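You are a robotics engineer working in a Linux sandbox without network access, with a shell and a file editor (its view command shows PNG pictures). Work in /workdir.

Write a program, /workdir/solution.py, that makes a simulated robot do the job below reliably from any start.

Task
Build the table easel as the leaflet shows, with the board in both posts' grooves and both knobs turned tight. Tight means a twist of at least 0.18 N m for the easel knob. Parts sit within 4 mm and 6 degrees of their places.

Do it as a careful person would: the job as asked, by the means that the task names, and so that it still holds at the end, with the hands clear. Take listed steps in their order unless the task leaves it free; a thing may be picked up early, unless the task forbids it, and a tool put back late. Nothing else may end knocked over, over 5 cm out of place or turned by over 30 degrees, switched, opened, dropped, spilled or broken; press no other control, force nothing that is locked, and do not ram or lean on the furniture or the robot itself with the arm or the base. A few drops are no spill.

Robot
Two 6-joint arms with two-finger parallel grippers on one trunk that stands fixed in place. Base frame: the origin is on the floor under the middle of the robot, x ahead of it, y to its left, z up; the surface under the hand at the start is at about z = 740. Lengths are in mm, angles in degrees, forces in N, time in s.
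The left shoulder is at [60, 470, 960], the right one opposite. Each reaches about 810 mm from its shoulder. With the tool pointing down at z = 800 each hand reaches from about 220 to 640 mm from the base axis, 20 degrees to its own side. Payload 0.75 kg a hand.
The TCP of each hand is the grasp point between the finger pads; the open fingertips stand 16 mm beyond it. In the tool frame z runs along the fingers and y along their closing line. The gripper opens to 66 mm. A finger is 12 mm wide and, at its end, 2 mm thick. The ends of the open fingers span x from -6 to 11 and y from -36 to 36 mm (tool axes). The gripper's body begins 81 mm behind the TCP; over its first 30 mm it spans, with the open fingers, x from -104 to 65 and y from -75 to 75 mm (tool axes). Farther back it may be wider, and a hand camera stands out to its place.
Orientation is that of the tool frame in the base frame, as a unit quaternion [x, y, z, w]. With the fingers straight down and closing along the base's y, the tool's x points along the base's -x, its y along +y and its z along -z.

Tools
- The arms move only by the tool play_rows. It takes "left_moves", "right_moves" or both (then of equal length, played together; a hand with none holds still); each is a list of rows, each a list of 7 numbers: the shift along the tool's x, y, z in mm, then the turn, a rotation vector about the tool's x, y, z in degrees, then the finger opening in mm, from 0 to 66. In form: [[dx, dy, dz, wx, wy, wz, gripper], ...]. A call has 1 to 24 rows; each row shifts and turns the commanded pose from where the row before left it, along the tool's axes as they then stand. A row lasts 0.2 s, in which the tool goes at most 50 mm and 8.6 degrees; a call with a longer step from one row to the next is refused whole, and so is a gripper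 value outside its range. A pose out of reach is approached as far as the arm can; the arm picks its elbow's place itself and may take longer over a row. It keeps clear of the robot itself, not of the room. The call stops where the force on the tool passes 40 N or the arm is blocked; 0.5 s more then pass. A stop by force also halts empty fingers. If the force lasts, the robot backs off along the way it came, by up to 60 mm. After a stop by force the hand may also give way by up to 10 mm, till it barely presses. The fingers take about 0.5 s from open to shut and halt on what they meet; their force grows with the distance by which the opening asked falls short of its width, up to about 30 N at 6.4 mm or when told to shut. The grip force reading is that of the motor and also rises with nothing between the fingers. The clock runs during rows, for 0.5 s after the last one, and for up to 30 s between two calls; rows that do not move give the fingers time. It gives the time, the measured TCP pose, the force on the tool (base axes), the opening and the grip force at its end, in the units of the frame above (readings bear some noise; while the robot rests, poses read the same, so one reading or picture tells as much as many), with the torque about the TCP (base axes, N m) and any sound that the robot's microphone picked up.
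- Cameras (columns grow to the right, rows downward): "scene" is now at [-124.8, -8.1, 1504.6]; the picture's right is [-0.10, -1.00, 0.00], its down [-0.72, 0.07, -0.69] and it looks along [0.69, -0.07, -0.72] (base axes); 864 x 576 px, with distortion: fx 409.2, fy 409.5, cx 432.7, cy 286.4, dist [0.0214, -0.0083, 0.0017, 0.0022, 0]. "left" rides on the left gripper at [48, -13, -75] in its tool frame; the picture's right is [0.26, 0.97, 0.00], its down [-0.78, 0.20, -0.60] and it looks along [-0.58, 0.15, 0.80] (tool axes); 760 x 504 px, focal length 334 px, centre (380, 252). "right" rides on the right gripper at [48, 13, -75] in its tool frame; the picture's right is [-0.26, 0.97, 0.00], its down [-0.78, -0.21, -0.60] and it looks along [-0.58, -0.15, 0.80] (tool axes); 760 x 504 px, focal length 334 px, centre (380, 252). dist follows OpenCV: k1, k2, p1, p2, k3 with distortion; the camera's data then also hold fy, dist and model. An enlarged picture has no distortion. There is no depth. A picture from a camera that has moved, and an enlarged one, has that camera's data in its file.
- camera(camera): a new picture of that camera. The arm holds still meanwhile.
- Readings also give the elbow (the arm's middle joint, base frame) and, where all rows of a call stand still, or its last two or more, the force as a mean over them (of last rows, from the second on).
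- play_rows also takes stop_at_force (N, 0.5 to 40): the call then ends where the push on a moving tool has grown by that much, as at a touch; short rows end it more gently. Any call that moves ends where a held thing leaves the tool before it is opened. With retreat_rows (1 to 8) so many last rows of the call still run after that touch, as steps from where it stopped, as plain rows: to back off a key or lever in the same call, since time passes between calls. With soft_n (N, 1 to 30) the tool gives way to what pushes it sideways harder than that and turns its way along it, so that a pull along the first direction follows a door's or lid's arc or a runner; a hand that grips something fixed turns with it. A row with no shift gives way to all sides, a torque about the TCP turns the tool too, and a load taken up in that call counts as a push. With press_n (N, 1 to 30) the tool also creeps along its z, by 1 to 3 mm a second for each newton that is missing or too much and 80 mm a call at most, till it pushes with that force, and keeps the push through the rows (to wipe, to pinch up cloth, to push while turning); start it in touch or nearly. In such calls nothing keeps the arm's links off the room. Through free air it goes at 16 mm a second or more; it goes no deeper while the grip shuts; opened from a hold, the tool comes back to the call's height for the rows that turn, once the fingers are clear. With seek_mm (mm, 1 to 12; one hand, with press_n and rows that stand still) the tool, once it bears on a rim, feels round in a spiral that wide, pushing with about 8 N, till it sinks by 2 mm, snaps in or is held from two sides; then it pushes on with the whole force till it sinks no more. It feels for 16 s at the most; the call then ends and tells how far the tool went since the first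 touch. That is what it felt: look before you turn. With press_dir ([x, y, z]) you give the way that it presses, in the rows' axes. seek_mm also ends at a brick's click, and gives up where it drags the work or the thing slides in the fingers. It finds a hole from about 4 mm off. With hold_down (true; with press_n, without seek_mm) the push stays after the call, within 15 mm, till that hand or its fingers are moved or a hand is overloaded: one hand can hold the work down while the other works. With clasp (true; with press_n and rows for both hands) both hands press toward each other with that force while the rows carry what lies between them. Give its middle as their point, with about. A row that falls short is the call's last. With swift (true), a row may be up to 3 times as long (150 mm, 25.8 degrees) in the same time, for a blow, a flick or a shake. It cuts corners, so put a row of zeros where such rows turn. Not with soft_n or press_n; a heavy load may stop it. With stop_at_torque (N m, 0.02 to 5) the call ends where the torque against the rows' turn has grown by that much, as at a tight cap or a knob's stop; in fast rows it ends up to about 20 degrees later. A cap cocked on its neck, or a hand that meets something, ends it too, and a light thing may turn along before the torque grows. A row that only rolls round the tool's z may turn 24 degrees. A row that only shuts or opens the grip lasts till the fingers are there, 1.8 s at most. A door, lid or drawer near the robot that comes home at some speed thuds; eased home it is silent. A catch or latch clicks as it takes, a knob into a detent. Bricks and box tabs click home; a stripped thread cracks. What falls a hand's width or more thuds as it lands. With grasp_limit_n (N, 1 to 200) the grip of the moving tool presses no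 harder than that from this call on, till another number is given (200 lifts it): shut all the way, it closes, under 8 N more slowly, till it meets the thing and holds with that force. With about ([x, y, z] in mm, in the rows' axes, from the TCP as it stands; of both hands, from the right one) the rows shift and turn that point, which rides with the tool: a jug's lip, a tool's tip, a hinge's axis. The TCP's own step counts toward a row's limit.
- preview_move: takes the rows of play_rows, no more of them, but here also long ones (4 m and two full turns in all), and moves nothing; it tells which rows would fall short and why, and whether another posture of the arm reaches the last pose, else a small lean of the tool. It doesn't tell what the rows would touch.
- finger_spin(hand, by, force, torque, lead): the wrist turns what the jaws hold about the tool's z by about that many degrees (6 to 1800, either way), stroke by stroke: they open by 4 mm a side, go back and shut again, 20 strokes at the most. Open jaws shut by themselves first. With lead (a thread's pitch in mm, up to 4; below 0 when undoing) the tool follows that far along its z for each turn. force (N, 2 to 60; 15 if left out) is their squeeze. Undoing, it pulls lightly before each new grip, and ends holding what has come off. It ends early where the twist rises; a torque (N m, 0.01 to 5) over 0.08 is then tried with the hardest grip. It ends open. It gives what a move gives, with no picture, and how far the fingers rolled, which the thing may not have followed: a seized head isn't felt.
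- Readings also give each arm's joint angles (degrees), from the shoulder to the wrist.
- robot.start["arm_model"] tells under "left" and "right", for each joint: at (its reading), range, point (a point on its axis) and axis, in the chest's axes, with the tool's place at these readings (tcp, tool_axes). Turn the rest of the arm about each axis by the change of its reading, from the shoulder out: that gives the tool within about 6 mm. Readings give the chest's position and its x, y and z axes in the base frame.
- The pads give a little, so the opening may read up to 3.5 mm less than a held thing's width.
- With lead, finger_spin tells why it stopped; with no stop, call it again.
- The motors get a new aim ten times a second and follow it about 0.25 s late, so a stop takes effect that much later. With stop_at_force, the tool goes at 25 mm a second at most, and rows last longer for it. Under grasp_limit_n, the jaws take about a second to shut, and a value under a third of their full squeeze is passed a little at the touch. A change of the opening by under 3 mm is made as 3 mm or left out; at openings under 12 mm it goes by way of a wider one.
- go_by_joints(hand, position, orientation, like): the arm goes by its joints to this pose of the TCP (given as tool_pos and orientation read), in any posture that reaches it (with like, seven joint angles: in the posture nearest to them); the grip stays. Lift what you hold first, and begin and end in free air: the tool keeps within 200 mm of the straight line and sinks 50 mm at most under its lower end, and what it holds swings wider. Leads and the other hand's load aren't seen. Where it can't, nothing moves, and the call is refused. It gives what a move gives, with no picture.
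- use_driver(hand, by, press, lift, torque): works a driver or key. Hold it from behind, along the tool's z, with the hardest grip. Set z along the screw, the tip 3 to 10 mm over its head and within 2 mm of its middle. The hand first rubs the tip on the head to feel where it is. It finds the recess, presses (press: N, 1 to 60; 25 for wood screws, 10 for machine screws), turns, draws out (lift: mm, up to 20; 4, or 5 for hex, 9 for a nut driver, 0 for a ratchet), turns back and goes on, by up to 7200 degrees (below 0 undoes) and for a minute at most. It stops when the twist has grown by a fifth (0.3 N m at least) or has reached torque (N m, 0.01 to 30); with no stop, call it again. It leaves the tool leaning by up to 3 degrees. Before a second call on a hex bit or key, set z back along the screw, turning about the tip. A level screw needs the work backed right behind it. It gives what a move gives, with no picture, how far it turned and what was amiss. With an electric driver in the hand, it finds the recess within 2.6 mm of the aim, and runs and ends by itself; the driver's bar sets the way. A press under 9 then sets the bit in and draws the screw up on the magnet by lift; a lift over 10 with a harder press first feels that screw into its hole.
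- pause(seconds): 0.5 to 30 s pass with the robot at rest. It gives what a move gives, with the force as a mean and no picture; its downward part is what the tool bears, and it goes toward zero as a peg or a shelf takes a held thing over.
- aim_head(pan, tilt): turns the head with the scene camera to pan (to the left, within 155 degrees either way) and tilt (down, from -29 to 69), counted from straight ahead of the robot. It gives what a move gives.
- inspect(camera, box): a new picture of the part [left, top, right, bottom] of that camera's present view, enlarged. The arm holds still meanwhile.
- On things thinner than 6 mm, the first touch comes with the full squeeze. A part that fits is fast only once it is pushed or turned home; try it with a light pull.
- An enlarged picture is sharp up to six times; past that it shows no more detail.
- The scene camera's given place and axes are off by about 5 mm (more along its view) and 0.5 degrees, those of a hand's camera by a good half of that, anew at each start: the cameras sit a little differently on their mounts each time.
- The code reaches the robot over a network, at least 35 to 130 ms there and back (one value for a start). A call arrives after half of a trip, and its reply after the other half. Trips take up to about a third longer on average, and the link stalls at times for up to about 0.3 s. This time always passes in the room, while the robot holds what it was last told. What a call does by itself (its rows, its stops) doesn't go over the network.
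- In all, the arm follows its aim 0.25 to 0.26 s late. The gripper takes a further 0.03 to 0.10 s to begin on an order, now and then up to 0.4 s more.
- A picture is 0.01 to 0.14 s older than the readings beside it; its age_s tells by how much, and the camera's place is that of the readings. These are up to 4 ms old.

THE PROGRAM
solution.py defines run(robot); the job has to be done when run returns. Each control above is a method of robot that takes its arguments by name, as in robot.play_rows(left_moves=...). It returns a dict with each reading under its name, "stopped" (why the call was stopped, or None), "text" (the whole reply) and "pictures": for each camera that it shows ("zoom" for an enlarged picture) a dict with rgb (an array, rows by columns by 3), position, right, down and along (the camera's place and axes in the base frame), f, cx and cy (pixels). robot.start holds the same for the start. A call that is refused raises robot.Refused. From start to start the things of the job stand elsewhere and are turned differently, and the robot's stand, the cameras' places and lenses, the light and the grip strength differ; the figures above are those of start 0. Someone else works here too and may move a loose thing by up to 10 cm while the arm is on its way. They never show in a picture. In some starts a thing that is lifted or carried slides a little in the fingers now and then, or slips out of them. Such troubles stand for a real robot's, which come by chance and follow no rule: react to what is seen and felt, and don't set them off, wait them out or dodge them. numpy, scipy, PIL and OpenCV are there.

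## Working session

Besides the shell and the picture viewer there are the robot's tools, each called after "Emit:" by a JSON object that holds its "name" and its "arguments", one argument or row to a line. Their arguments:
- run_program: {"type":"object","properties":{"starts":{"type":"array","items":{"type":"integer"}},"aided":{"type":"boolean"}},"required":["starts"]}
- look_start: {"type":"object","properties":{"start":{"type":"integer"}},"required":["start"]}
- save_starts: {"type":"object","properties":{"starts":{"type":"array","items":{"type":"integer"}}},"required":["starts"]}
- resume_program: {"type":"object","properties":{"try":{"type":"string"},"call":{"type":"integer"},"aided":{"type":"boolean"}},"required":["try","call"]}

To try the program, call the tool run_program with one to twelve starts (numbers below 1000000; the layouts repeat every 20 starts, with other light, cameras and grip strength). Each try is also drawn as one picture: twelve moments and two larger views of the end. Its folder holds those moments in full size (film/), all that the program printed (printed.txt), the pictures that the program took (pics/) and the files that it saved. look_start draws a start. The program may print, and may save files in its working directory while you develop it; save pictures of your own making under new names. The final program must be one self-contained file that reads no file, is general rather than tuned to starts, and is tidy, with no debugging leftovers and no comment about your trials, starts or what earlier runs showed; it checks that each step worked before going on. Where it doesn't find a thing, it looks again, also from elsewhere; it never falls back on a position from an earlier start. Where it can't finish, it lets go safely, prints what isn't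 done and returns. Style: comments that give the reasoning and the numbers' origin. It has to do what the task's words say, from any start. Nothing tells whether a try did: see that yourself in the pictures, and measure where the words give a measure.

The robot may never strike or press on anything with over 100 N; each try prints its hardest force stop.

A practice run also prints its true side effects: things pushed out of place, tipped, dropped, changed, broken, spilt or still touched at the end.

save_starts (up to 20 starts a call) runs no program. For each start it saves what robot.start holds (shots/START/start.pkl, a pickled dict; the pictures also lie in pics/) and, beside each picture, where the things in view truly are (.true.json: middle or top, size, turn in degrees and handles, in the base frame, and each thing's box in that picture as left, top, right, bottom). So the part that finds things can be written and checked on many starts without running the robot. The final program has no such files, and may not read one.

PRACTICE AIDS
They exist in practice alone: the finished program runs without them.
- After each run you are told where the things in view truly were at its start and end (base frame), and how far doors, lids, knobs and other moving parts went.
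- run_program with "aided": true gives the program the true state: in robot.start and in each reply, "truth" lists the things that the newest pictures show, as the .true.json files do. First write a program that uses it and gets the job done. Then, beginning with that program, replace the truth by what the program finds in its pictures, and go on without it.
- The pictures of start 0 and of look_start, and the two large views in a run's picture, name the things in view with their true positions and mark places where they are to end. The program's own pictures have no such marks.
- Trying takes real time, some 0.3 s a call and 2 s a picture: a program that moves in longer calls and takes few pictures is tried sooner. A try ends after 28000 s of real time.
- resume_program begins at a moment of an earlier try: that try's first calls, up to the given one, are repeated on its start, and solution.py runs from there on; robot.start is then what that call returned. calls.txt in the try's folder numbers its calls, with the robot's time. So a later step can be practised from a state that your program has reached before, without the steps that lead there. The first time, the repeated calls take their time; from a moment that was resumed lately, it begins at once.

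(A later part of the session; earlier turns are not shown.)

```bash
cd /workdir; cat src/80_skills.py
```

```text
# ---------------------------------------------------------------------------
# Skills: taking a part, setting it into its place, and moving the base.
# ---------------------------------------------------------------------------

GRIP_FORCE = dict(roll=16, cup=9)      # paper and thin plastic; all else takes the full squeeze
PUSH_FORCE = dict(post=8, fork=8, rail=6, knob=4, board=4, roll=3, cup=3)
# The task asks for 0.18 N m. The rest covers the reading's noise and the share of friction that grows with the load;
# the pads would slip from about 0.35 N m on.
TIGHT_TWIST = 0.26


class Hands:
    def __init__(self, room):
        self.room, self.planner = room, Planner(room)

    # -- through free air

    def go(self, arm, q, wary=False):
        """`wary`: makes sure before the last leg that the base, with all that stands in it, is still where it was."""
        *vias, last = self.planner.way(arm, q)
        for via in vias:
            arm.jump(via)
        if wary and not self.room.stands(self.room.base, [self.room.scene_view(corners(self.room.base))]):
            raise Trouble("the base has moved")
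        arm.jump(last)

    def go_to(self, arm, tool, near):
        q = arm.posture(tool, near, 1.0)
        if q is None:
            raise Trouble(f"the {arm.hand} arm doesn't reach")
        self.go(arm, q, wary=True)

    def home(self, arm):
        """Beside the table's corner, clear of the other arm and of the scene camera's view."""
        return arm.postures(frame(-Z, -X, (250, 520 * arm.side, 1050)))[0]

    def follow(self, ways):
        for arm, way in ways:
            for q in way:
                arm.jump(q)

    def park(self, *arms):
        self.follow(self.planner.ways({arm: self.home(arm) for arm in arms if np.abs(arm.q - self.home(arm)).max() > 8}))

    def calibrate(self, arm):
        """Looks at the things on the table with the wrist bent and rolled in several ways, from so high
        that the readings' errors do no harm; a nearly straight elbow isn't typical of the work, and is left out.
        Where a picture doesn't match, the head looks what has moved."""
        matched, (x, y, z) = 0, middle(self.room.base)
        target = np.array([min(x, 450), np.clip(y, -30, 30) + 120 * arm.side, z])       # near the base, in easy reach
        for tilt, swing, roll in ((0, 0, 0), (35, -50, 0), (35, 20, 60), (25, 70, -60)):
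            rotation = turn(Z, -35 * arm.side + swing * arm.side) @ turn(Y, -tilt) @ frame(-Z, -X) @ turn(Z, roll)
            sight = (rotation @ arm.camera.local)[:3, 2]
            tool = shift(*target - 220 * unit(sight * (1, 1, 0)) * (1 + sight[2])) @ shift(0, 0, 210) @ rotation
            if found := [q for q in arm.postures(tool, 5) if q[2] > 32]:
                self.go(arm, min(found, key=strain))
                try:
                    self.room.look([arm])
                    matched += 1
                except Trouble:
                    note("   no match")
                    self.park(arm)
                    self.room.review()
        self.park(arm)
        if matched < 2:
            raise Trouble(f"the {arm.hand} hand's pictures don't match the head's")

    def look_around(self):
        """What the head doesn't see may lie behind something. The hands' cameras look from above it all."""
        room = self.room
        for arm in room.arms:
            for x, y, swing in ((330, 90, -60), (480, 170, -50), (330, 330, 0), (520, 380, 0), (400, 560, 40)):
                found = arm.postures(shift(x, y * arm.side, 1080) @ turn(Z, swing * arm.side) @ turn(Y, -25) @ frame(-Z, -X), 5)
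                if found and room.missing() and not arm.held:
                    self.go(arm, min(found, key=strain))
                    view = room.hand_view(arm)
                    room.complete(view, lambda points: view)
            self.park(arm)

    # -- taking

    def grip(self, plan):
        """Looks from the standoff and from halfway, since the part may have been moved, and closes on it."""
        arm, part, grasp = plan.arm, plan.part, plan.grasp
        arm.grasp = grasp
        arm.set_grip(grasp.opening)
        self.go_to(arm, grasp.approach(part.pose)[0], plan.start)
        part.loosen((2, 2, 0.5), (0.3, 0.3, 1.5))
        for step in (1, 2):
            self.verify(arm, part, step == 1)
            tools = grasp.approach(part.pose)
            arm.move(tools[step], pace=4, free=step == 1)
        if isinstance(grasp, Scoop):
            arm.move(*grasp.deepening(part.pose), pace=2, free=False)
        else:
            arm.settle(tools[2], [PINCH], 1.3, 2)
        note("at grasp", difference(arm.tool.pose, tools[2]))
        self.close(arm, grasp, part)

    def verify(self, arm, part, twins=True):
        """Looks at a part from close by. A plan no longer holds if it has left its bounds or is the wrong way round."""
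        views = self.room.look([arm], [corners(part)], [part])
        if twins and self.room.turned_over(part, views, 20) or not part.bounds:
            raise Trouble(f"the {part.name} lies otherwise than was thought")

    def pick(self, plan, rise):
        arm, part, grasp = plan.arm, plan.part, plan.grasp
        self.grip(plan)
        lay = part.pose
        if isinstance(grasp, Scoop):
            part.pose = arm.tool.pose @ inverse(grasp.local)
        arm.origin = part.seat or Berth(part.name, part.pose, lay)
        part.attach(arm.tool)
        part.allow((0.4, 0.3, 0.4), (0.5, 0.5, 0.5), grasp.point)
        part.guesses, arm.held = [], part
        above = shift(0, 0, rise + grasp.extra_rise) @ arm.tool.pose
        arm.lifted = arm.posture(above, arm.q)
        arm.move(above, free=False)
        self.check_hold(arm, [corners(part)], 1.5)
        note("lifted", arm.opening, difference(part.local, inverse(grasp.local), grasp.point))

    def close(self, arm, grasp, part):
        arm.set_grip(0, GRIP_FORCE.get(part.name, 200))
        note("closed", arm.opening, grasp.width)
        if not grasp.fits(arm.opening):
            raise Trouble(f"the fingers didn't close on the {part.name}")

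    def check_hold(self, arm, spots, slide, *wanted):
        """Looks how the part lies in the fingers. They keep it centred and square between them,
        but along the pads it may have slid by some `slide` mm, and swung."""
        part, grasp = arm.held, arm.grasp
        if not grasp.holds(arm.opening):
            raise Trouble(f"the {part.name} has left the fingers")
        point, axis = apply(part.local, grasp.point), part.local[:3, :3] @ grasp.axis
        part.local = shift(0, -point[1]) @ turn(np.cross(axis, Y), angle_between(axis, Y), point) @ part.local
        # A knob is held by its middle, so it doesn't swing; and its squat outline would tell a swing poorly.
        part.loosen(slide * np.array([1, 0.3, 1]), slide * np.array([0.2, 0.2, 1] if part.name == "knob" else [0.4, 2, 0.2]))
        self.room.look([arm], spots, [part, *wanted])

    # -- setting in

    def place(self, arm, goal):
        self.carry(arm, goal)
        self.enter(arm, goal)
        self.slide_home(arm, goal)
        self.let_go(arm, goal)

    def carry(self, arm, goal):
        """To above the goal."""
        plan = self.planner.delivery(arm, goal)
        if not plan:
            raise Trouble(f"the {arm.hand} hand can't bring the {arm.held.name} there as it holds it")
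        self.go_to(arm, goal.over(plan.end @ arm.grasp.local), plan.arrival)

    def tool_for(self, arm, goal, height):
        """The tool's pose that holds the part so high over its place."""
        return shift(0, 0, height) @ goal.nearest(arm.held.pose) @ inverse(arm.held.local)

    def tips(self, arm, goal):
        """The held part's tips in the tool's axes."""
        return apply(inverse(arm.tool.pose), goal.tips_of(arm.held.pose))

    def watch(self, arm, goal, slide, aiming=True):
        """Looks at the part and its place. What it goes into has to be in sight only while `aiming`."""
        spot = np.r_[goal.tips_of(arm.held.pose), goal.marks() + goal.depth * Z]
        self.check_hold(arm, [spot], slide, *goal.supports() * aiming)
        note("   seen", goal.miss(arm.held.pose).ravel(), difference(arm.held.pose, goal.nearest(arm.held.pose))[3:])

    def height(self, arm, goal):
        return goal.miss(arm.held.pose)[:, 2].max()

    def go_over(self, arm, goal, height, free=False):
        arm.move(self.tool_for(arm, goal, height), point=self.tips(arm, goal).mean(0), pace=4, free=free)

    def press(self, arm, goal, shake):
        arm.press(self.tips(arm, goal).mean(0), np.linspace(0, PUSH_FORCE[goal.kind], 20 if shake else 10), shake)
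        note("   pressed", goal.miss(arm.held.pose).ravel())

    def lean_in(self, arm, goal, signs, tilt):
        tools, corner = self.planner.leaning(arm, goal, signs, tilt)
        arm.move(tools[0], point=corner, pace=5)
        self.watch(arm, goal, 0.5)
        tools, corner = self.planner.leaning(arm, goal, signs, tilt)
        arm.settle(tools[1], [corner], 1.2, 3)
        note("   leaning", goal.nearest(arm.held.pose)[:2, :3] @ signs, tilt, apply(arm.tool.pose, corner) - apply(tools[1], corner))
        arm.move(*tools[2:], point=corner, pace=2, free=False)

    def drop_in(self, arm, goal, aside):
        """Lines the tips up just over the rim and lowers them."""
        self.go_over(arm, goal, goal.depth + 6, True)
        self.watch(arm, goal, 0.5)
        tips = self.tips(arm, goal)
        arm.settle(shift(*aside) @ self.tool_for(arm, goal, goal.depth + 2.5), tips, 0.65, 6)
        note("   settled", goal.miss(arm.held.pose).ravel())
        if goal.depth:
            arm.nudge(shift(*aside) @ self.tool_for(arm, goal, goal.depth - 3), tips, free=False)

    def cramped(self, arm, goal):
        """Each push swings the part a little in the fingers, so that the hand has to lean further to hold it upright.
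        It gives up its margin and the 5 mm that the part wins back as its place straightens it, but no more."""
        obstacles = self.planner.obstacles(arm, [arm.held])
        return goal.depth and self.planner.room_for(arm, arm.q, [self.tool_for(arm, goal, 0)], arm.opening, obstacles) < -9

    def enter(self, arm, goal):
        """Gets the part started in its place. The arm is too soft to slide it about on the rim,
        so where it lands there it is lifted and lined up anew, in one way or the other by turns."""
        self.watch(arm, goal, 1.5)
        self.carry_on(arm, goal)
        for attempt in range(10):
            if self.cramped(arm, goal):
                break
            if attempt % 3 < 2 and (leanings := self.planner.leanings(arm, goal)):
                self.lean_in(arm, goal, *leanings[attempt // 2 % len(leanings)])
            else:       # from the fourth try on the aim wanders, in case the pictures mislead
                self.drop_in(arm, goal, turn(Z, 137 * attempt)[:3, 0] * 0.25 * max(0, attempt - 2))
            note("   pushed", attempt, goal.miss(arm.held.pose).ravel())
            if not goal.depth or self.started(arm, goal):
                return
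            arm.move(shift(0, 0, goal.depth + 9 - goal.miss(arm.held.pose)[:, 2].min()) @ arm.tool.pose, pace=4, free=False)
            self.watch(arm, goal, 1)
        raise Trouble(f"the {arm.held.name} doesn't go in")

    def started(self, arm, goal):
        """Whether the part is past the rim. Halfway down a chamfer it is held up only by the joints' friction,
        so from there it is urged on toward the middle."""
        for urge in (True, True, False):
            if goal.depth - 5 < self.height(arm, goal) < goal.depth + 1.5:
                self.press(arm, goal, 0)
            if self.height(arm, goal) > goal.depth - 1.2:
                break
            self.watch(arm, goal, 0.7)
            height, aside = self.height(arm, goal), np.abs(goal.miss(arm.held.pose)[:, :2]).max()
            if height < goal.depth - goal.bite and aside < 3:
                return True
            if not urge or height > goal.depth - 1.2 or aside > 4:
                break
            arm.nudge(self.tool_for(arm, goal, goal.depth - 8), self.tips(arm, goal), free=False)
            note("   urged", goal.miss(arm.held.pose).ravel())
        return False

    def carry_on(self, arm, goal):
        """If the part has swung in the fingers on its way, the hand needs other room than was planned."""
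        distance, angle = gap(goal.over(self.tool_for(arm, goal, 0)), arm.tool.pose)
        if distance > 12 or angle > 4:
            self.carry(arm, goal)
            self.watch(arm, goal, 1)
        if goal.kind == "board":
            arm.settle(shift(0, 0, -4) @ goal.over(self.tool_for(arm, goal, 0)), self.tips(arm, goal), 1.2, 4)

    def slide_home(self, arm, goal):
        """In short pushes, so that a jam builds up little force: the arm gives a mm for each 0.75 N.
        What sticks is pressed and shaken. If it still sticks it may be let go, but only if it will stand."""
        stalls = 0
        while stalls < 4 and (height := self.height(arm, goal)) > 1.2 + 0.4 * stalls and not self.cramped(arm, goal):
            if stalls % 2:
                self.press(arm, goal, stalls)
            else:
                self.go_over(arm, goal, max(height - 22, 0) - 3)
                note("   slid", goal.miss(arm.held.pose).ravel())
            if height - self.height(arm, goal) < 2:
                stalls += 1
                self.watch(arm, goal, 1, aiming=False)
            elif goal.depth > 50:
                stalls = 0
                self.watch(arm, goal, 0.7, aiming=False)
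        if goal.depth and self.height(arm, goal) > min(goal.depth - goal.bite, 30):
            raise Trouble(f"the {arm.held.name} doesn't go home")

    def open(self, arm):
        arm.relax()
        arm.set_grip(arm.grasp.opening)
        arm.held = None

    def back_off(self, arm):
        arm.move(self.planner.retreat(arm, arm.grasp.standoff), pace=5, free=False)

    def let_go(self, arm, goal):
        """The part should drop the rest of the way into its place, but may stay as it was held."""
        part, held = arm.held, arm.held.pose
        self.open(arm)
        part.pose = goal.resting(held)
        goal.seat(part, self.room.base)
        goal.turns = 0.0
        part.guesses = [part.local @ inverse(part.pose) @ held]
        part.loosen(0.8, 1.2)
        self.back_off(arm)
        self.verify(arm, part)
        part.guesses = []
        note("END", part.name, goal.miss(part.pose).ravel(), difference(part.pose, goal.nearest(part.pose))[3:])

    def set_down(self, arm):
        """Straight down till part or hand is about to touch, or the part is as low as it lay, and let go there."""
        part, tools = arm.held, [arm.tool.pose]
        obstacles = self.planner.obstacles(arm, [part])
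        lowest = apply(arm.origin.poses()[0], part.shape.corners)[:, 2].min()
        for drop in np.arange(2, corners(part)[:, 2].min() - lowest, 2):
            lower = shift(0, 0, -drop) @ tools[0]
            movers = hand_at(arm, lower, arm.grasp.opening) + [(part.shape, lower @ part.local)]
            if not arm.trace([lower], arm.q) or clearance(movers, obstacles, 2) < 0:
                break
            tools.append(lower)
        arm.move(tools[-1], free=False)
        self.let_go(arm, arm.origin)

    # -- screwing

    def tighten(self, goal):
        """Screws a knob down stroke by stroke. Turned blindly, it would seat faster than the arm can stop, so
        the last of the thread, by the count of turns or by the pictures, goes in short steps, after each of which
        the twist is read. It counts as tight when, down on the rail, it has borne the full twist in two separate grips."""
        knob = goal.part
        arm, q = self.planner.spinning(knob)
        arm.grasp = Grasp((0, 0, KNOB_GRIP), Y, -Z, 33, spare=21)
        arm.set_grip(arm.grasp.opening)
        self.go(arm, q, wary=True)
        self.centre(arm, goal, 2)
        frictions, borne = [], 0
        for stroke in range(16):
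            self.close(arm, arm.grasp, knob)
            height, wound = THREAD_LENGTH + goal.miss(knob.pose)[0, 2], arm.q[5]
            blind = 0 if borne else 360 * min(height, THREAD_LENGTH - 0.4 - goal.turns)
            twist = self.stroke(arm, blind, np.median(frictions or [0.08]), borne)
            goal.turns += (arm.q[5] - wound) / 360
            note("   spun", stroke, round(height, 1), round(twist, 2), round(arm.q[5]), arm.opening, round(goal.turns, 2))
            self.open(arm)
            borne = borne + 1 if twist > TIGHT_TWIST else 0
            if borne == 2:
                break
            if arm.q[5] > 0:
                frictions.append(-arm.roll(-STROKE - arm.q[5]))
            self.centre(arm, goal, 0.7)
        arm.move(shift(0, 0, SPIN_STANDOFF) @ arm.tool.pose, free=False)
        self.room.look([arm], [corners(knob)], [knob])
        height = THREAD_LENGTH + goal.miss(knob.pose)[0, 2]
        note("TIGHT", borne, round(height, 1), round(goal.turns, 2), np.round(frictions, 2))
        if borne < 2 or height > 2.5:
            raise Trouble("the knob isn't tight on the rail")
        goal.tight = True

    def centre(self, arm, goal, doubt):
        """Looks at a knob and brings the open fingers round it."""
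        knob = goal.part
        knob.loosen((doubt, doubt, 1), (0.3, 0.3, 15))
        self.room.look([arm], [corners(knob)], [knob])
        tool = spin_pose(knob, arm.tool.pose[:3, 0])
        if gap(tool, arm.tool.pose)[0] > 10:
            arm.move(tool, pace=4)
            return self.centre(arm, goal, 0.7) if doubt > 1 else None
        arm.settle(tool, [PINCH], 1.0, 3)

    def stroke(self, arm, blind, friction, gently):
        """Rolls on till the wrist's travel ends, the twist is enough, or the knob starts to leave the pads,
        which then close further. The twist grows by about 0.02 N m a degree once the knob has seated."""
        twist, width = 0.0, arm.opening
        while arm.q[5] < STROKE - 3 and twist <= TIGHT_TWIST and arm.opening > width - 0.8:
            step = 2.5 if gently or twist > 0.12 else max(blind, 12)
            step = min(step, STROKE - arm.q[5])
            twist, blind = arm.roll(step, PUSH_FORCE["knob"] - 1) - friction, blind - step
            note("      rolled", round(step, 1), round(twist, 2), arm.opening)
            gently = gently and twist > 0.03
        return twist

    def shove(self, plan, way):
        """Grips a part in its place and moves it a few mm. Each try leads by 3 mm more, which is about 0.6 N."""
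        arm = plan.arm
        self.grip(plan)
        target = shift(*way) @ arm.tool.pose
        for lead in range(0, 16, 3):
            if difference(target, arm.tool.pose, PINCH)[:3] @ unit(way) > 0.7:
                arm.move(shift(*lead * unit(way)) @ target, pace=2, free=False)
                note("   shoved", lead, difference(target, arm.tool.pose, PINCH)[:3])
        self.open(arm)
        self.back_off(arm)

    # -- moving the base

    def plan_drag(self, base, path, place):
        """As much of a path as both hands can follow with one grasp, their holds, and their ways there.
        If that is next to nothing, one hand tows the base up to 45 mm toward its place, where it is in better reach."""
        way, distance, shortest = unit(place[:3, 3] - base.pose[:3, 3]), gap(place, base.pose)[0], min(len(path), 3)
        towed = [shift(*step * way) @ base.pose for step in np.linspace(0, min(distance, 45), 4 * (distance > 15))]
        for planner, path in ((self.planner.drag, path), (self.planner.tow, towed)):
            while len(path) >= shortest:
                if holds := planner(base, path):
                    with contextlib.suppress(Trouble):
                        return path, holds, self.planner.ways({hold.arm: hold.postures[0] for hold in holds})
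                path = path[:len(path) // 2] if holds else path[:-2]
        raise Trouble("the hands can't reach the base")

    def drag(self, base, path, place):
        """Slides the base along a path, held at its ends."""
        path, holds, ways = self.plan_drag(base, path, place)
        arms = [hold.arm for hold in holds]
        for hold in holds:
            hold.arm.grasp = hold.wall
            hold.arm.set_grip(hold.wall.opening)
        self.follow(ways)
        base.loosen((2, 2, 0), (0, 0, 1))
        self.room.look(arms, [corners(base)], [base])
        if gap(base.pose, path[0])[0] > 6:
            raise Trouble("the base has moved")
        for hold in holds:
            hold.arm.move(base.pose @ inverse(path[0]) @ hold.tools[1], pace=5, free=False)
        try:
            for arm in arms:
                self.close(arm, arm.grasp, base)
            self.pull(base, path, holds)
        finally:
            for arm in arms:
                self.open(arm)
            for arm in arms:
                arm.move(arm.tool.pose @ shift(0, 0, -STANDOFF), free=False)
            base.loosen((3, 3, 0), (0, 0, 2))
        self.room.look(arms, [corners(base)], [base])
        note("base", base.pose[:2, 3], heading(base.pose[:3, 0]), "wanted", path[-1][:2, 3], heading(path[-1][:3, 0]))

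    def pull(self, base, path, holds):
        """The soft joints trail under the base's friction, so each hand adds a level force that grows with
        what the base trailed, up to 8 N, and takes 1.5 N of its weight. The base is taken to follow the pads."""
        arms = [hold.arm for hold in holds]

        def pads():
            return np.array([apply(arm.tool.pose, PINCH + side * arm.grasp.width / 2 * Y) for arm in arms for side in (-1, 1)])

        held, forces = apply(inverse(base.pose), pads()), np.zeros((len(arms), 3))
        middles = (held[::2] + held[1::2]) / 2
        for k in [*range(1, len(path)), len(path) - 1]:
            spots, moves = apply(path[k], middles), {}
            for arm, hold, spot, force in zip(arms, holds, spots, forces):
                q = arm.posture(pose(hold.tools[k + 1][:3, :3], spot) @ shift(*-PINCH), arm.q)
                if q is None:
                    raise Trouble(f"the {arm.hand} hand can't follow the base")
                aim = arm.aim_for(q, q - arm.q) + arm.lead(q, force + 1.5 * Z)
                moves[arm.hand + "_moves"] = arm.rows(np.linspace(arm.aim, aim, 7)[1:])
            reply = self.room.robot.play_rows(**moves)
            for arm in arms:
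                arm.read(reply)
                arm.aim = None if reply["stopped"] else arm.aim
            if not all(arm.grasp.holds(arm.opening) for arm in arms):
                return
            before, now = ((points - points.mean(0)) @ (1, 1j, 0) for points in (held, pads()))
            swung = turn(Z, np.angle(np.vdot(before, now), deg=True))
            base.pose = shift(*(pads().mean(0) - apply(swung, held.mean(0)))[:2], BASE_TOP) @ swung
            forces = 0.9 * forces + 0.2 * (spots - apply(base.pose, middles))
            forces /= np.maximum(1, np.linalg.norm(forces, axis=1, keepdims=True) / 8)
            note("   dragged", k, (apply(base.pose, middles) - spots).ravel().round(), forces[:, :2].ravel().round(1), *[np.round(reply[a.hand + "_wrist_force"]) for a in arms], *[a.opening for a in arms])
            if reply["stopped"]:
                return
```

```bash
cd /workdir; cat src/70_plan.py
```

```text
# ---------------------------------------------------------------------------
# Planning: room to move, ways between postures, and the choice of hand and grasp.
# ---------------------------------------------------------------------------

STANDOFF = 40.0     # from here the fingers go straight in
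HOVER = 14.0        # a part is first held this far over the rim that it is to enter
SPIN_STANDOFF = 28.0        # over the knobs the arms have little height to spare
STROKE = 155.0      # the wrist rolls from this far back to this far on
TIGHT = 1.0         # the least clearance that a plan may have
# A square foot has 0.5 mm of play in its hole, less than the arm can be aimed to. Tilted, its lowest corner dips
# into the hole from 3 mm off, is drawn into the hole's corner, and stays there while the part is set upright.
# Each step: mm along the diagonal past the hole's corner, mm over the rim, share of the tilt.
CORNER_FIRST = ((-5, 5, 1), (-5, 2, 1), (-5, -2.8, 1), (5, -2.8, 1), (5, -5, 0.55), (5, -7.5, 0.2), (2, -12, 0))
FEET = dict(post=(11, 11, 0), fork=(17, 6, 0))
# The play of a part in its place, as shifts and turns along the base's axes. A post leans by the play of its foot
# over the socket's depth, and takes board, rail and knobs along. Heights have a mm more for the pictures' errors.
PLAY = dict(fork=(0.6, 0.6, 1, 3, 3, 2), post=(0.6, 0.6, 1.3, 2.2, 2.2, 2.5), roll=(3, 2, 1.3, 180, 0.6, 1),
            board=(2, 1.5, 1.3, 2.2, 0.6, 0.8), rail=(6, 6, 1.3, 2.5, 0.6, 3), knob=(6, 6, 1.3, 4, 4, 180),
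            cup=(1, 1, 1.3, 1.5, 1.5, 180))
# The turns about its own axes after which a part lies just as well.
SPINS = dict(fork=turns(Z, 2), post=turns(Z, 4), rail=turns(X, 2), cup=turns(Z, 16), knob=turns(Z, 12))
# The table, and the robot's own platform, which ends 115 mm ahead of the shoulders.
FURNITURE = Body("furniture", block_shape(cuboid((150, 900), (-900, 900), (TABLE - 60, TABLE)),
                                          cuboid((-300, 175), (-620, 620), (TABLE, 836))))
WALL_SHAPE = block_shape(cuboid((0, 300), (-700, 700), (TABLE, TABLE + 290)))


def clearance(movers, obstacles, enough=30.0):
    """The least distance between two lists of (shape, pose), or `enough` if that is less."""
    least = enough
    for shape, where in movers:
        centre = apply(where, shape.middle)
        for other, there in obstacles:
            if np.linalg.norm(centre - apply(there, other.middle)) > shape.radius + other.radius + least:
                continue
            relative = inverse(there) @ where
            for a, b, t in ((shape, other, relative), (other, shape, inverse(relative))):
                points, near = apply(t, a.skin), apply(t, a.middle)
                for solid in b.solids:
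                    if solid.distance(near) < a.radius + least:
                        least = min(least, solid.distance(points).min())
    return least


def hand_at(arm, tool, opening):
    return [(arm.tool.shape, tool)] + [(f.shape, tool @ shift(0, s * opening / 2)) for f, s in zip(arm.fingers, (-1, 1))]


def limbs_at(arm, q):
    return [(limb.shape, where) for limb, where in zip(arm.limbs, arm.limb_poses(q))]


def strain(q):
    """What speaks against a posture: a straight elbow or wrist, where small moves take large turns,
    and joints near their stops."""
    to_stop = np.minimum(q - JOINT_LOW, JOINT_HIGH - q).min()
    return 12 * ramp(q[2], 50, 20) ** 2 + 14 * ramp(abs(q[4]), 28, 6) ** 2 + 6 * ramp(to_stop, 20, 3) + abs(q[3]) / 45


def pinches(kind):
    """Where a part may be gripped: (point, closing axis, width, what speaks against it), in its own axes."""
    if kind == "fork":
        return ([((0, 0, z), X, 34, abs(z - 46) / 5) for z in (12, 26, 38, 46, 54)]
                + [((0, 0, z), Y, 12, 1 + abs(z - 42) / 5) for z in (34, 42)])
    if kind == "post":      # near the middle its weight twists it least; the top is for a hand from above
        return [((0, 0, z), axis, 22, max((z - 95) / 25, (100 - z) / 8) + against)
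                for z in (65, 100, 112, 124, 136, 148, 160) for axis, against in ((Y, 0), (X, 1))]
    if kind == "rail":
        return [((x, 0, 0), axis, width, abs(x) / 6) for x in (-40, -15, 0, 15, 40) for axis, width in ((Y, 24), (Z, 12))]
    if kind == "roll":
        return [((0, 0, z), t[:3, 0], 42, abs(z) / 4) for z in (-30, -12, 0, 12, 30) for t in turns(Z, 24)[:12]]
    if kind == "cup":
        return [((0, 0, z), t[:3, 0], 44, abs(z - 38) / 8) for z in (38, 44) for t in turns(Z, 16)[:8]]
    if kind == "knob":
        return [((0, 0, KNOB_GRIP), t[:3, 1], 33, 0) for t in turns(Z, 12)[:6]]


class Grasp:
    """The tool's pose in a part's frame, with the fingers closing along `axis` on `point`."""

    def __init__(self, point, axis, approach, width, cost=0.0, spare=14, leeway=2.0):
        self.local = frame(approach, np.cross(axis, approach), point) @ shift(*-PINCH)
        self.point, self.axis, self.width, self.cost = np.array(point, float), axis, width, cost
        self.opening, self.leeway = min(width + spare, 66), leeway
        self.standoff, self.extra_rise = STANDOFF, 0

    def holds(self, opening):
        """The pads give by 3.5 mm at most."""
        return opening > max(1.0, self.width - 4.5)

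    def fits(self, opening):
        """Wider than this, the fingers have caught something else too. `leeway` is for a part taken askew."""
        return self.holds(opening) and opening < self.width + self.leeway

    def approach(self, where):
        """The tool's poses from the standoff to the grasp on a part at this pose."""
        return [where @ self.local @ shift(0, 0, -back) for back in (self.standoff, STANDOFF / 2, 0)]


class Scoop(Grasp):
    """The board lies on ribs, and the hand is too wide to take it level. So the hand, wide open and sloping
    as little as it can, slides its lower finger under a long edge. That finger lifts the edge as it closes."""
    BITE = 18.0       # of the board between the fingers: at a slope of 30 degrees that fills the gap under it

    def __init__(self, edge, offset, skew, side, slope):
        inward = turn(Y, skew)[:3, :3] @ (-edge * Z)
        self.rim = np.array([offset, 0, edge * BOARD_HEIGHT / 2])
        super().__init__(self.rim + inward * (self.BITE - FINGER_TIP + PINCH[2]), side * Y, inward, 4,
                         abs(offset) / 6 + abs(skew) / 10 + (slope - 22) / 1.5, spare=62, leeway=8)
        self.edge, self.slope = edge, slope
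        self.extra_rise = BOARD_HEIGHT * np.sin(np.radians(slope)) - self.opening / 2

    def approach(self, where):
        """Down to the floor before the edge, and in under it."""
        out, rim = where[:3, 2] * self.edge, apply(where, self.rim)
        tool = turn(np.cross(out, Z), self.slope, rim) @ where @ self.local
        # The board is 4 mm thick, and at the bite the finger's face has fallen back by 1.5 mm.
        under = shift(0, 0, -1.5) @ tool @ shift(0, np.sign(tool[2, 1]) * (self.opening / 2 + 1.5))
        before = shift(*(self.BITE + 8) * out) @ under
        return [shift(0, 0, STANDOFF) @ before, before, under]

    def deepening(self, where):
        """A finger that is a mm too high pushes the board away and gets 2 mm less of it, and a board that doesn't
        cover the pads creeps out under its own weight. So the finger then goes down to the floor and on along it."""
        lowest = shift(0, 0, -2) @ self.approach(where)[2]
        return [lowest, shift(*-7 * self.edge * where[:3, 2]) @ lowest]


def grasps(kind, where, spare=14):
    """The grasps with the fingers closing as level as can be, and not from below, on a part at this pose.
    The fingers open by `spare` mm more than it is wide. On a thin part they are raised to keep 1.5 mm off the floor."""
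    if kind == "board" and abs(where[2, 1]) < 0.8:      # standing or leaning, it is simply taken by a long edge
        return [Grasp((offset, 0, edge * (BOARD_HEIGHT / 2 - 14)), side * Y, turn(Y, skew)[:3, :3] @ (-edge * Z), 4,
                      abs(offset) / 6 + abs(skew) / 10, 2 * spare, leeway=4)
                for edge, offset, skew, side in itertools.product((-1, 1), (-14, 0, 14), range(-45, 46, 15), (-1, 1))]
    if kind == "board":
        return [Scoop(*choice) for choice in
                itertools.product((-1, 1), range(-28, 29, 14), range(-45, 46, 9), (-1, 1), (24, 27, 30, 33, 37))]
    found = []
    up = where[2, :3]
    floor = (SHAPES[kind].corners @ up).min()
    level = max(0.14, min(abs(axis @ up) for _, axis, _, _ in pinches(kind)) + 0.02)
    for point, axis, width, cost in pinches(kind):
        if abs(axis @ up) < level:
            steepest = -unit(up - axis * (axis @ up))
            for tilt, side in itertools.product(range(-90, 91, 5 if kind == "fork" else 10), (-1, 1)):
                approach = turn(axis, tilt)[:3, :3] @ steepest
                below = (FINGER_TIP - PINCH[2]) * np.cos(np.radians(tilt)) + 5 * abs(np.sin(np.radians(tilt)))
                lift = max(0, floor + 1.5 + below - up @ point)
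                found.append(Grasp(point + lift * up, side * axis, approach, width, cost + lift / 3 + abs(tilt) / 40,
                                   min(spare, 12) if kind == "fork" else spare))
                # A post taken end-on reaches deep into the hand, which has to start from beyond it.
                x, _, z = apply(inverse(found[-1].local), SHAPES[kind].skin).T
                found[-1].standoff = max(STANDOFF, FINGER_TIP + 12 - z[np.abs(x - PINCH[0]) < 22].min(initial=0))
    return found


def spin_pose(knob, x):
    """The tool's pose for spinning a knob. The pads' middle lies 3.5 mm off the wrist's axis; 1.5 mm of that
    are granted to them, lest they squeeze the knob out, and the soft arm follows the wobble."""
    return frame(-Z, x, apply(knob.pose, (0, 0, KNOB_GRIP))) @ shift(-1.5, 0, -PINCH[2])


class Goal:
    """A place for a part: its pose in `parent`, how far it slides in from above, the points that go in first,
    the turns that leave it the same, and the goals `under` it."""

    def __init__(self, title, kind, parent, local, depth, tips=((0, 0, 0),), alike=(np.eye(4),), under=()):
        self.title, self.kind, self.parent, self.local = title, kind, parent, local
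        self.depth, self.alike, self.under = depth, alike, under
        self.tips = np.array(tips, float)
        self.bite = min(3, depth / 2)       # so deep in, a part has surely passed the rim
        self.seated, self.tight, self.turns = None, kind != "knob", 0.0

    @property
    def part(self):
        """What has been seen to sit here."""
        return self.seated if self.seated and self.seated.seat is self and not self.seated.guesses else None

    @property
    def done(self):
        return bool(self.part and self.tight)

    def supports(self):
        return [goal.part for goal in self.under if goal.part] or [self.parent]

    def bounds(self, where):
        """For a part near this pose: its place in the base's frame, and its play. A knob may be anywhere on its thread."""
        play = np.array(PLAY[self.kind], float)
        thread = THREAD_LENGTH * np.eye(6)[2] * (self.kind == "knob" and self.depth > 0)
        return inverse(self.parent.pose) @ self.nearest(where), -play - thread, play

    def pivot(self, anchor):
        return apply(inverse(anchor) @ self.local, self.tips.mean(0))

    def met_by(self, part, base):
        anchor, low, high = self.bounds(part.pose)
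        step = difference(inverse(base.pose) @ part.pose, anchor, self.pivot(anchor))
        return np.all((step > low - 1) & (step < high + 1))

    def seat(self, part, base):
        part.attach(base)
        part.seat, part.bounds, self.seated = self, self.bounds(part.pose), part
        part.allow(0.25, 0.3, self.pivot(part.bounds[0]))
        part.confine()
        for tip in self.tips_of(part.pose) if self.kind in ("rail", "knob") and self.depth else ():
            post = min(self.parent.posts(), key=lambda post: np.linalg.norm(middle(post) - tip), default=None)
            if post:
                part.ties.append((apply(inverse(part.pose), tip), post, apply(inverse(post.pose), tip) * Z))
                post.loosen(0, 1)

    def over(self, tool):
        """From the tool's pose that holds a part in its place, the one that holds it ready to go in. The board has
        2.6 mm to spare on either side between the studs, and a corner that landed on one would swing it in the fingers.
        So it waits 20 mm before them, below their tops, and comes in guided by their round sides."""
        before = 20 * (self.kind == "board" and self.depth > 0)
        return shift(*(self.depth + HOVER) * Z - before * self.parent.pose[:3, 1]) @ tool

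    def resting(self, where):
        """The pose that a part takes when it is let go near `where`."""
        return self.nearest(where)

    def poses(self):
        place = self.parent.pose @ self.local
        return [place @ same for same in self.alike]

    def nearest(self, where):
        """The pose here that is most like `where`; a round part keeps its spin."""
        end = max(self.poses(), key=lambda end: np.sum(end[:3, :3] * where[:3, :3]))
        return end @ turn(Z, rotvec(inverse(end) @ where)[2]) if self.kind in ("roll", "cup", "knob") else end

    def marks(self):
        """Where the tips belong."""
        return apply(self.parent.pose @ self.local, self.tips)

    def tips_of(self, where):
        """Where they are on a part at this pose."""
        return apply(where @ inverse(self.nearest(where)), self.marks())

    def miss(self, where):
        return self.tips_of(where) - self.marks()


class Berth(Goal):
    """A spot where a part is put down for the time being. Let go there, it sinks into the pose `rest`."""

    def __init__(self, kind, where, rest=None, alike=(np.eye(4),)):
        super().__init__("tray", kind, FURNITURE, where, 0, [SHAPES[kind].middle], alike)
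        self.rest = rest

    def supports(self):
        return []

    def seat(self, part, base):
        part.lay()

    def resting(self, where):
        return self.nearest(where) if self.rest is None else self.rest


Taking = namedtuple("Taking", "cost arm grasp posture room")       # `room` is worked out only when it is called
Plan = namedtuple("Plan", "cost arm part grasp start goal end arrival")
Hold = namedtuple("Hold", "cost arm wall tools postures")          # of the base, on its way


class Planner:
    def __init__(self, room):
        self.room = room
        self.lot = np.random.default_rng(0)
        self.whim = 0.0     # how much chance adds to a plan's cost, so that what failed isn't just repeated
        self.barred = []    # arms and postures to which no way was found; they count against later plans

    def obstacles(self, arm, without=()):
        """Beyond the trays stands the leaflet, 265 mm high; a wall there keeps the hands off it."""
        far = max((corners(tray)[:, 0].max() for tray in self.room.all("tray")), default=WORK_AREA[1][0] - 150)
< truncated lines 277-328 >
... for run in (arm.trace(run, q) for run in runs) if run]

        lifts = [size * np.array(way) for size in (7, 14, 24, 36) for way in ((0, -1, 0, 0, 1, 0), (0, -1.3, 0.8, 0, 0.5, 0))]
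        detours = []
        for out, back in itertools.product(escapes(arm.q), escapes(goal)):
            a, b = [arm.q, *out][-1], [goal, *back][-1]
            middles = [[]] + [vias for lift in lifts for vias in ([a + lift], [b + lift], [a + lift, b + lift])]
            middles += [[a + u, (a + b) / 2 + lifts[-1] + self.lot.normal(0, (15, 10, 15, 30, 25, 30)), b + v]
                        for u, v in self.lot.choice(lifts, (8, 2))]
            detours += [[arm.q, *out, *vias, *back, goal] for vias in middles]
        detours.sort(key=lambda path: np.abs(np.diff(path, axis=0)).sum() + 25 * len(path))
        for paths in (detours[:80], detours[80:]):
            for steepness, path in itertools.product(((8, 0.5), (25, 0.25), (120, 0.25)), paths):
                if all(free(a, b, *steepness) for a, b in zip(path, path[1:])):
                    return path[1:]
        self.barred.append((arm, goal))
        raise Trouble(f"no free way for the {arm.hand} arm")

    def reach(self, arm, tools):
        """The least strain with which the arm goes through these poses, and its posture at the first."""
        best = (np.inf, None)
        for q in arm.postures(tools[0], 4):
            path = arm.trace(tools, q, 4)
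            if path and np.abs(np.diff(path, axis=0)).max() < 45:
                barred = sum(other is arm and np.abs(q - posture).max() < 12 for other, posture in self.barred)
                best = min(best, (max(map(strain, path)) + 6 * barred, q), key=lambda b: b[0])
        return best

    def room_for(self, arm, q, tools, opening, obstacles):
        """Clearance of the hand on a run of poses. The fingertips are well known and may come nearer."""
        least, path = np.inf, arm.trace(tools, q)
        if path is None:
            return -np.inf
        for tool, q in zip(tools, path):
            hand = hand_at(arm, tool, opening)
            least = min(least, clearance(hand[:1] + limbs_at(arm, q), obstacles, 14) - 4, clearance(hand[1:], obstacles, 8) + 2)
            if least < TIGHT - 3:
                break
        return least

    def unseen(self, arm, tool, points):
        """The share of these points that lie outside the picture of the hand's camera."""
        x, y, z = apply(inverse(tool @ arm.camera.local), points).T
        return np.mean((np.abs(x) > 1.05 * z) | (np.abs(y) > 0.7 * z))

    def screened(self, arm, tool, opening, points):
        """The share of the room round these points that the hand hides from the head's camera."""
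        around = np.vstack([point + extrude(circle(8, count=6), 0, 8) for point in points])
        return hidden(around, self.room.whole.pose[:3, 3], hand_at(arm, tool, opening)).mean()

    def setting(self, goal, grasp, tool):
        """The tool's poses from over the goal down to it and back off it."""
        heights = (goal.depth + 6, goal.depth / 2) if goal.kind == "board" else (goal.depth / 2,)
        return [goal.over(tool), *[shift(0, 0, height) @ tool for height in heights], tool,
                tool @ shift(0, 0, -grasp.standoff / 2), tool @ shift(0, 0, -grasp.standoff)]

    def retreat(self, arm, far):
        """The roomiest way to back the open fingers off what they held: along them, rising more or less."""
        here, obstacles, options = arm.tool.pose, self.obstacles(arm), []
        for back, up in itertools.product((far, 0.6 * far, 0.25 * far), (0, 12, 25, 45)):
            tools = [shift(0, 0, up * share) @ here @ shift(0, 0, -back * share) for share in (0.3, 0.6, 1)]
            if back + up >= 0.6 * far and arm.trace(tools, arm.q, 2):
                least = np.mean([self.room_for(arm, arm.q, [tool], arm.opening, obstacles) for tool in tools])
                options.append((min(least, 5) + (back - up / 3) / 15, tools[-1]))
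        return max(options, key=lambda option: option[0], default=(0, here))[1]

    def leaning(self, arm, goal, signs, tilt):
        """The tool's poses that bring a square foot into its hole by one corner, and that corner in the tool's axes."""
        rim = shift(0, 0, goal.depth) @ goal.nearest(arm.held.pose)
        corner, out = apply(rim, np.multiply(FEET[goal.kind], signs)), rim[:3, :3] @ unit(signs)
        upright = rim @ inverse(arm.held.local)
        return ([shift(*along * out + up * Z) @ turn(np.cross(Z, out), share * tilt, corner) @ upright
                 for along, up, share in CORNER_FIRST], apply(inverse(upright), corner))

    def leanings(self, arm, goal):
        """The corners and tilts that the arm has reach and room for, the easiest first."""
        found, obstacles = [], self.obstacles(arm, [arm.held])
        for signs in itertools.product((-1, 1), (-1, 1), [0]) if goal.kind in FEET and goal.depth else ():
            for tilt in (20, 14):
                tools = self.leaning(arm, goal, signs, tilt)[0]
                path = arm.trace(tools, arm.q, 3)
                if path and self.room_for(arm, arm.q, tools, arm.opening, obstacles) > TIGHT:
                    found.append((max(map(strain, path)) + np.abs(path[0] - arm.q).max() / 8 - tilt, signs, tilt))
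                    break
        return [choice[1:] for choice in sorted(found)]

    def takings(self, part, start, rise, options):
        """Those of these grasps with which a hand can take a part from the pose `start` and lift it so far."""
        found = []
        for arm, grasp in itertools.product(self.room.arms, options):
            tools = grasp.approach(start)
            tools.append(shift(0, 0, rise + grasp.extra_rise) @ tools[-1])
            cost, q = self.reach(arm, tools)
            if q is not None:
                room = functools.cache(functools.partial(self.room_to_take, arm, q, tools, grasp, part))
                found.append(Taking(grasp.cost + cost, arm, grasp, q, room))
        return found

    def room_to_take(self, arm, q, tools, grasp, part):
        """The fingers have to pass the part itself too, and a tray's rim mustn't lie between them and it."""
        obstacles = self.obstacles(arm, [part])
        if clearance(hand_at(arm, grasp.local, grasp.opening), [(part.shape, np.eye(4))]) < 2.5:
            return -np.inf
        shut = [] if isinstance(grasp, Scoop) else hand_at(arm, tools[2], grasp.width + 2)[1:]
        return min(self.room_for(arm, q, tools, grasp.opening, obstacles), clearance(shut, obstacles, 8) + 2)

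    def transfer(self, part, takings, goal):
        """The best plan to bring a part to a goal after one of these takings."""
        plans, tried, rooms, held = [], {}, {}, bool(self.room.holder(part))
        for taking, end in itertools.product(takings, goal.poses()):
            arm, tool = taking.arm, end @ taking.grasp.local
            if tool[2, 2] < 0.1 + 0.3 * held:
                key = arm, (tool.round(1) + 0).tobytes()    # on a round part many grasps and turns come to the same
                if key not in tried:
                    cost, q = self.reach(arm, self.setting(goal, taking.grasp, tool))
                    tried[key] = cost + 4 * self.unseen(arm, tool, goal.marks()), q
                cost, q = tried[key]
                if q is not None:
                    cost += taking.cost + self.whim * self.lot.random()
                    plans.append((Plan(cost, arm, part, taking.grasp, taking.posture, goal, end, q), taking, key))
        best = None
        needed = TIGHT - 3 * held       # once the part is in the hand, the margins may be used up
        for plan, taking, key in sorted(plans, key=lambda entry: entry[0].cost):
            if best and plan.cost >= best.cost:
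                break
            arm, grasp = plan.arm, plan.grasp
            tool = plan.end @ grasp.local
            if key not in rooms and taking.room() > needed:
                tools = self.setting(goal, grasp, tool)
                rooms[key] = self.room_for(arm, plan.arrival, tools, grasp.opening, self.obstacles(arm, [part]))
            if rooms.get(key, -np.inf) > needed and (least := min(rooms[key], taking.room())) > needed:
                screened = self.screened(arm, shift(0, 0, goal.depth + 6) @ tool, grasp.width, goal.marks() + goal.depth * Z)
                plan = plan._replace(cost=plan.cost + 6 * ramp(least, 8, TIGHT) ** 2 + 3 * screened)
                best = min(best or plan, plan, key=lambda plan: plan.cost)
        return best

    def delivery(self, arm, goal):
        """The plan for a part as it now lies in the hand."""
        arm.grasp.local = inverse(arm.held.local)
        return self.transfer(arm.held, [Taking(0, arm, arm.grasp, arm.q, lambda: np.inf)], goal)

    def berths(self, part, lying=False):
        """Free spots on the trays, the nearest first and 100 mm apart, where a part can rest as it was delivered,
        or a round one `lying` on its side, turned in any way. The board needs its ribs, and the roll its cradle."""
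        if part.name not in SPINS:
            return []
        others = placed(thing for thing in self.room.things if thing is not part)
        rest = resting(part.shape, turn(Y, 90) if lying else RESTS[part.name][0][1][0])
        headings = turns(Z, 8) if lying or part.name not in ("cup", "knob") else [np.eye(4)]
        spots = [tray.pose @ shift(x, y, TRAY_FLOOR - TABLE) for tray in self.room.all("tray")
                 for x in range(-120, 121, 30) for y in range(-90, 91, 30)]
        spots.sort(key=lambda spot: gap(spot, part.pose)[0])
        found = []
        for spin in headings:
            taken = []
            for where in (spot @ spin @ rest for spot in spots):
                if (all(gap(where, other)[0] > 100 for other in taken)
                        and clearance([(part.shape, shift(0, 0, 13) @ where)], others, 13) > 12):
                    taken.append(where)
            found += taken[:4]
        found.sort(key=lambda where: gap(where, part.pose, part.shape.middle)[0])
        return [Berth(part.name, where, alike=SPINS[part.name]) for where in found]

    def spinning(self, knob):
        """The arm that best reaches a knob from straight above, and its posture there with the wrist wound back."""
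        options = []
        for arm in self.room.arms:
            tools = [shift(0, 0, up) @ spin_pose(knob, -X) for up in (SPIN_STANDOFF, 0)]
            cost, q = self.reach(arm, tools)
            if q is not None:
                options.append((cost, arm, np.r_[q[:5], -STROKE]))
        if not options:
            raise Trouble("no hand reaches the knob from above")
        return min(options, key=lambda option: option[0])[1:]

    def wall_run(self, arm, wall, path, within, outward):
        """The tool's poses that hold a wall of the base along its path, after and before one 40 mm off it.
        The hand leans `outward` by about so many degrees, and further to keep its wrist `within` so many mm
        of the shoulder: freely along the wall, since the pads pivot on it, and a little across it, since they taper."""
        along, across = np.radians(list(itertools.product(range(-50, 51, 2), range(-10, 11, 2)))).T
        leaning = unit(np.outer(np.tan(along), np.cross(wall.axis, Z)) + np.outer(np.tan(across), wall.axis) - Z)
        tools, liked = [], -np.radians(outward) * np.sign(np.cross(wall.axis, Z) @ wall.point)
        for where in path:
            spot, ways = apply(where, wall.point), leaning @ where[:3, :3].T
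            far = np.linalg.norm(spot - (WRIST_TO_TCP + PINCH[2]) * ways - shoulder(arm.side), axis=1) - within
            way = ways[np.argmin(np.maximum(far, 0) ** 2 + (60 * (along - liked)) ** 2 + (150 * across) ** 2)]
            tools.append(frame(way, np.cross(where[:3, :3] @ wall.axis, way), spot) @ shift(*-PINCH))
        return [tools[0] @ shift(0, 0, -STANDOFF), *tools, tools[-1] @ shift(0, 0, -STANDOFF)]

    def holds(self, arm, base, path, side):
        """The ways in which an arm can hold, all along a path, a wall between a cup's recess and the base's edge."""
        found, load = [], [part for part in self.room.things if part.parent is base]
        obstacles = self.obstacles(arm, [base, *load])
        loads = [[(part.shape, where @ part.local) for part in load] for where in (path[0], *path, path[-1])]
        walls = (((side * 114.5, CUP_Y, -8), X, 21), ((side * CUP_X, -80.5, -8), Y, 11))
        for (point, axis, width), flip, within, outward in itertools.product(walls, (-1, 1), (575, 540, 480), (0, 25, 45)):
            wall = Grasp(point, flip * axis, -Z, width, leeway=8)
            tools = self.wall_run(arm, wall, path, within, outward)
            if any(np.allclose(tools, hold.tools, atol=0.05) for hold in found):
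                continue
            cost, q = self.reach(arm, tools)
            postures = q is not None and arm.trace(tools, q)
            if postures and all(self.room_for(arm, q, [tool], wall.opening, obstacles + more) > TIGHT
                                for q, tool, more in zip(postures, tools, loads)):
                cost += 8 * max(1 + tool[2, 2] for tool in tools) + self.whim * self.lot.random()
                found.append(Hold(cost, arm, wall, tools, postures))
        return found

    def drag(self, base, path):
        """A hold for each arm, or None if they can't both follow the path. Where they come and go,
        each needs more room beside the other than while both hold on."""
        pairs = [pair for way in (-1, 1)
                 for pair in itertools.product(*[self.holds(arm, base, path, way * arm.side) for arm in self.room.arms])]
        best, last = (np.inf, None), len(path) + 1
        for pair in sorted(pairs, key=lambda pair: pair[0].cost + pair[1].cost):
            cost, least = pair[0].cost + pair[1].cost, 30
            for k in (0, last, *range(1, last, 2)):
                if least > 8 and cost + (30 - least) / 4 < best[0]:
                    hands = [hand_at(arm, tools[k], wall.opening) + limbs_at(arm, postures[k])
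                             for _, arm, wall, tools, postures in pair]
                    more = 16 * (k in (0, last))
                    least = clearance(*hands, least + more) - more
            if least > 8 and cost + (30 - least) / 4 < best[0]:
                best = (cost + (30 - least) / 4, pair)
        note("drag", len(path), round(best[0], 1), [(h.wall.point, h.postures[0].round(), h.postures[-1].round()) for h in best[1] or []])
        return best[1]

    def tow(self, base, path):
        """A hold for one arm alone. The further it lies beside the line of the base's middle, the more the base swings."""
        way = unit((inverse(path[0]) @ path[-1])[:3, 3])
        holds = [hold for arm in self.room.arms for side in (-1, 1) for hold in self.holds(arm, base, path, side)]
        return sorted(holds, key=lambda hold: hold.cost + abs(np.cross(hold.wall.point, way)[2]) / 8)[:1]
```

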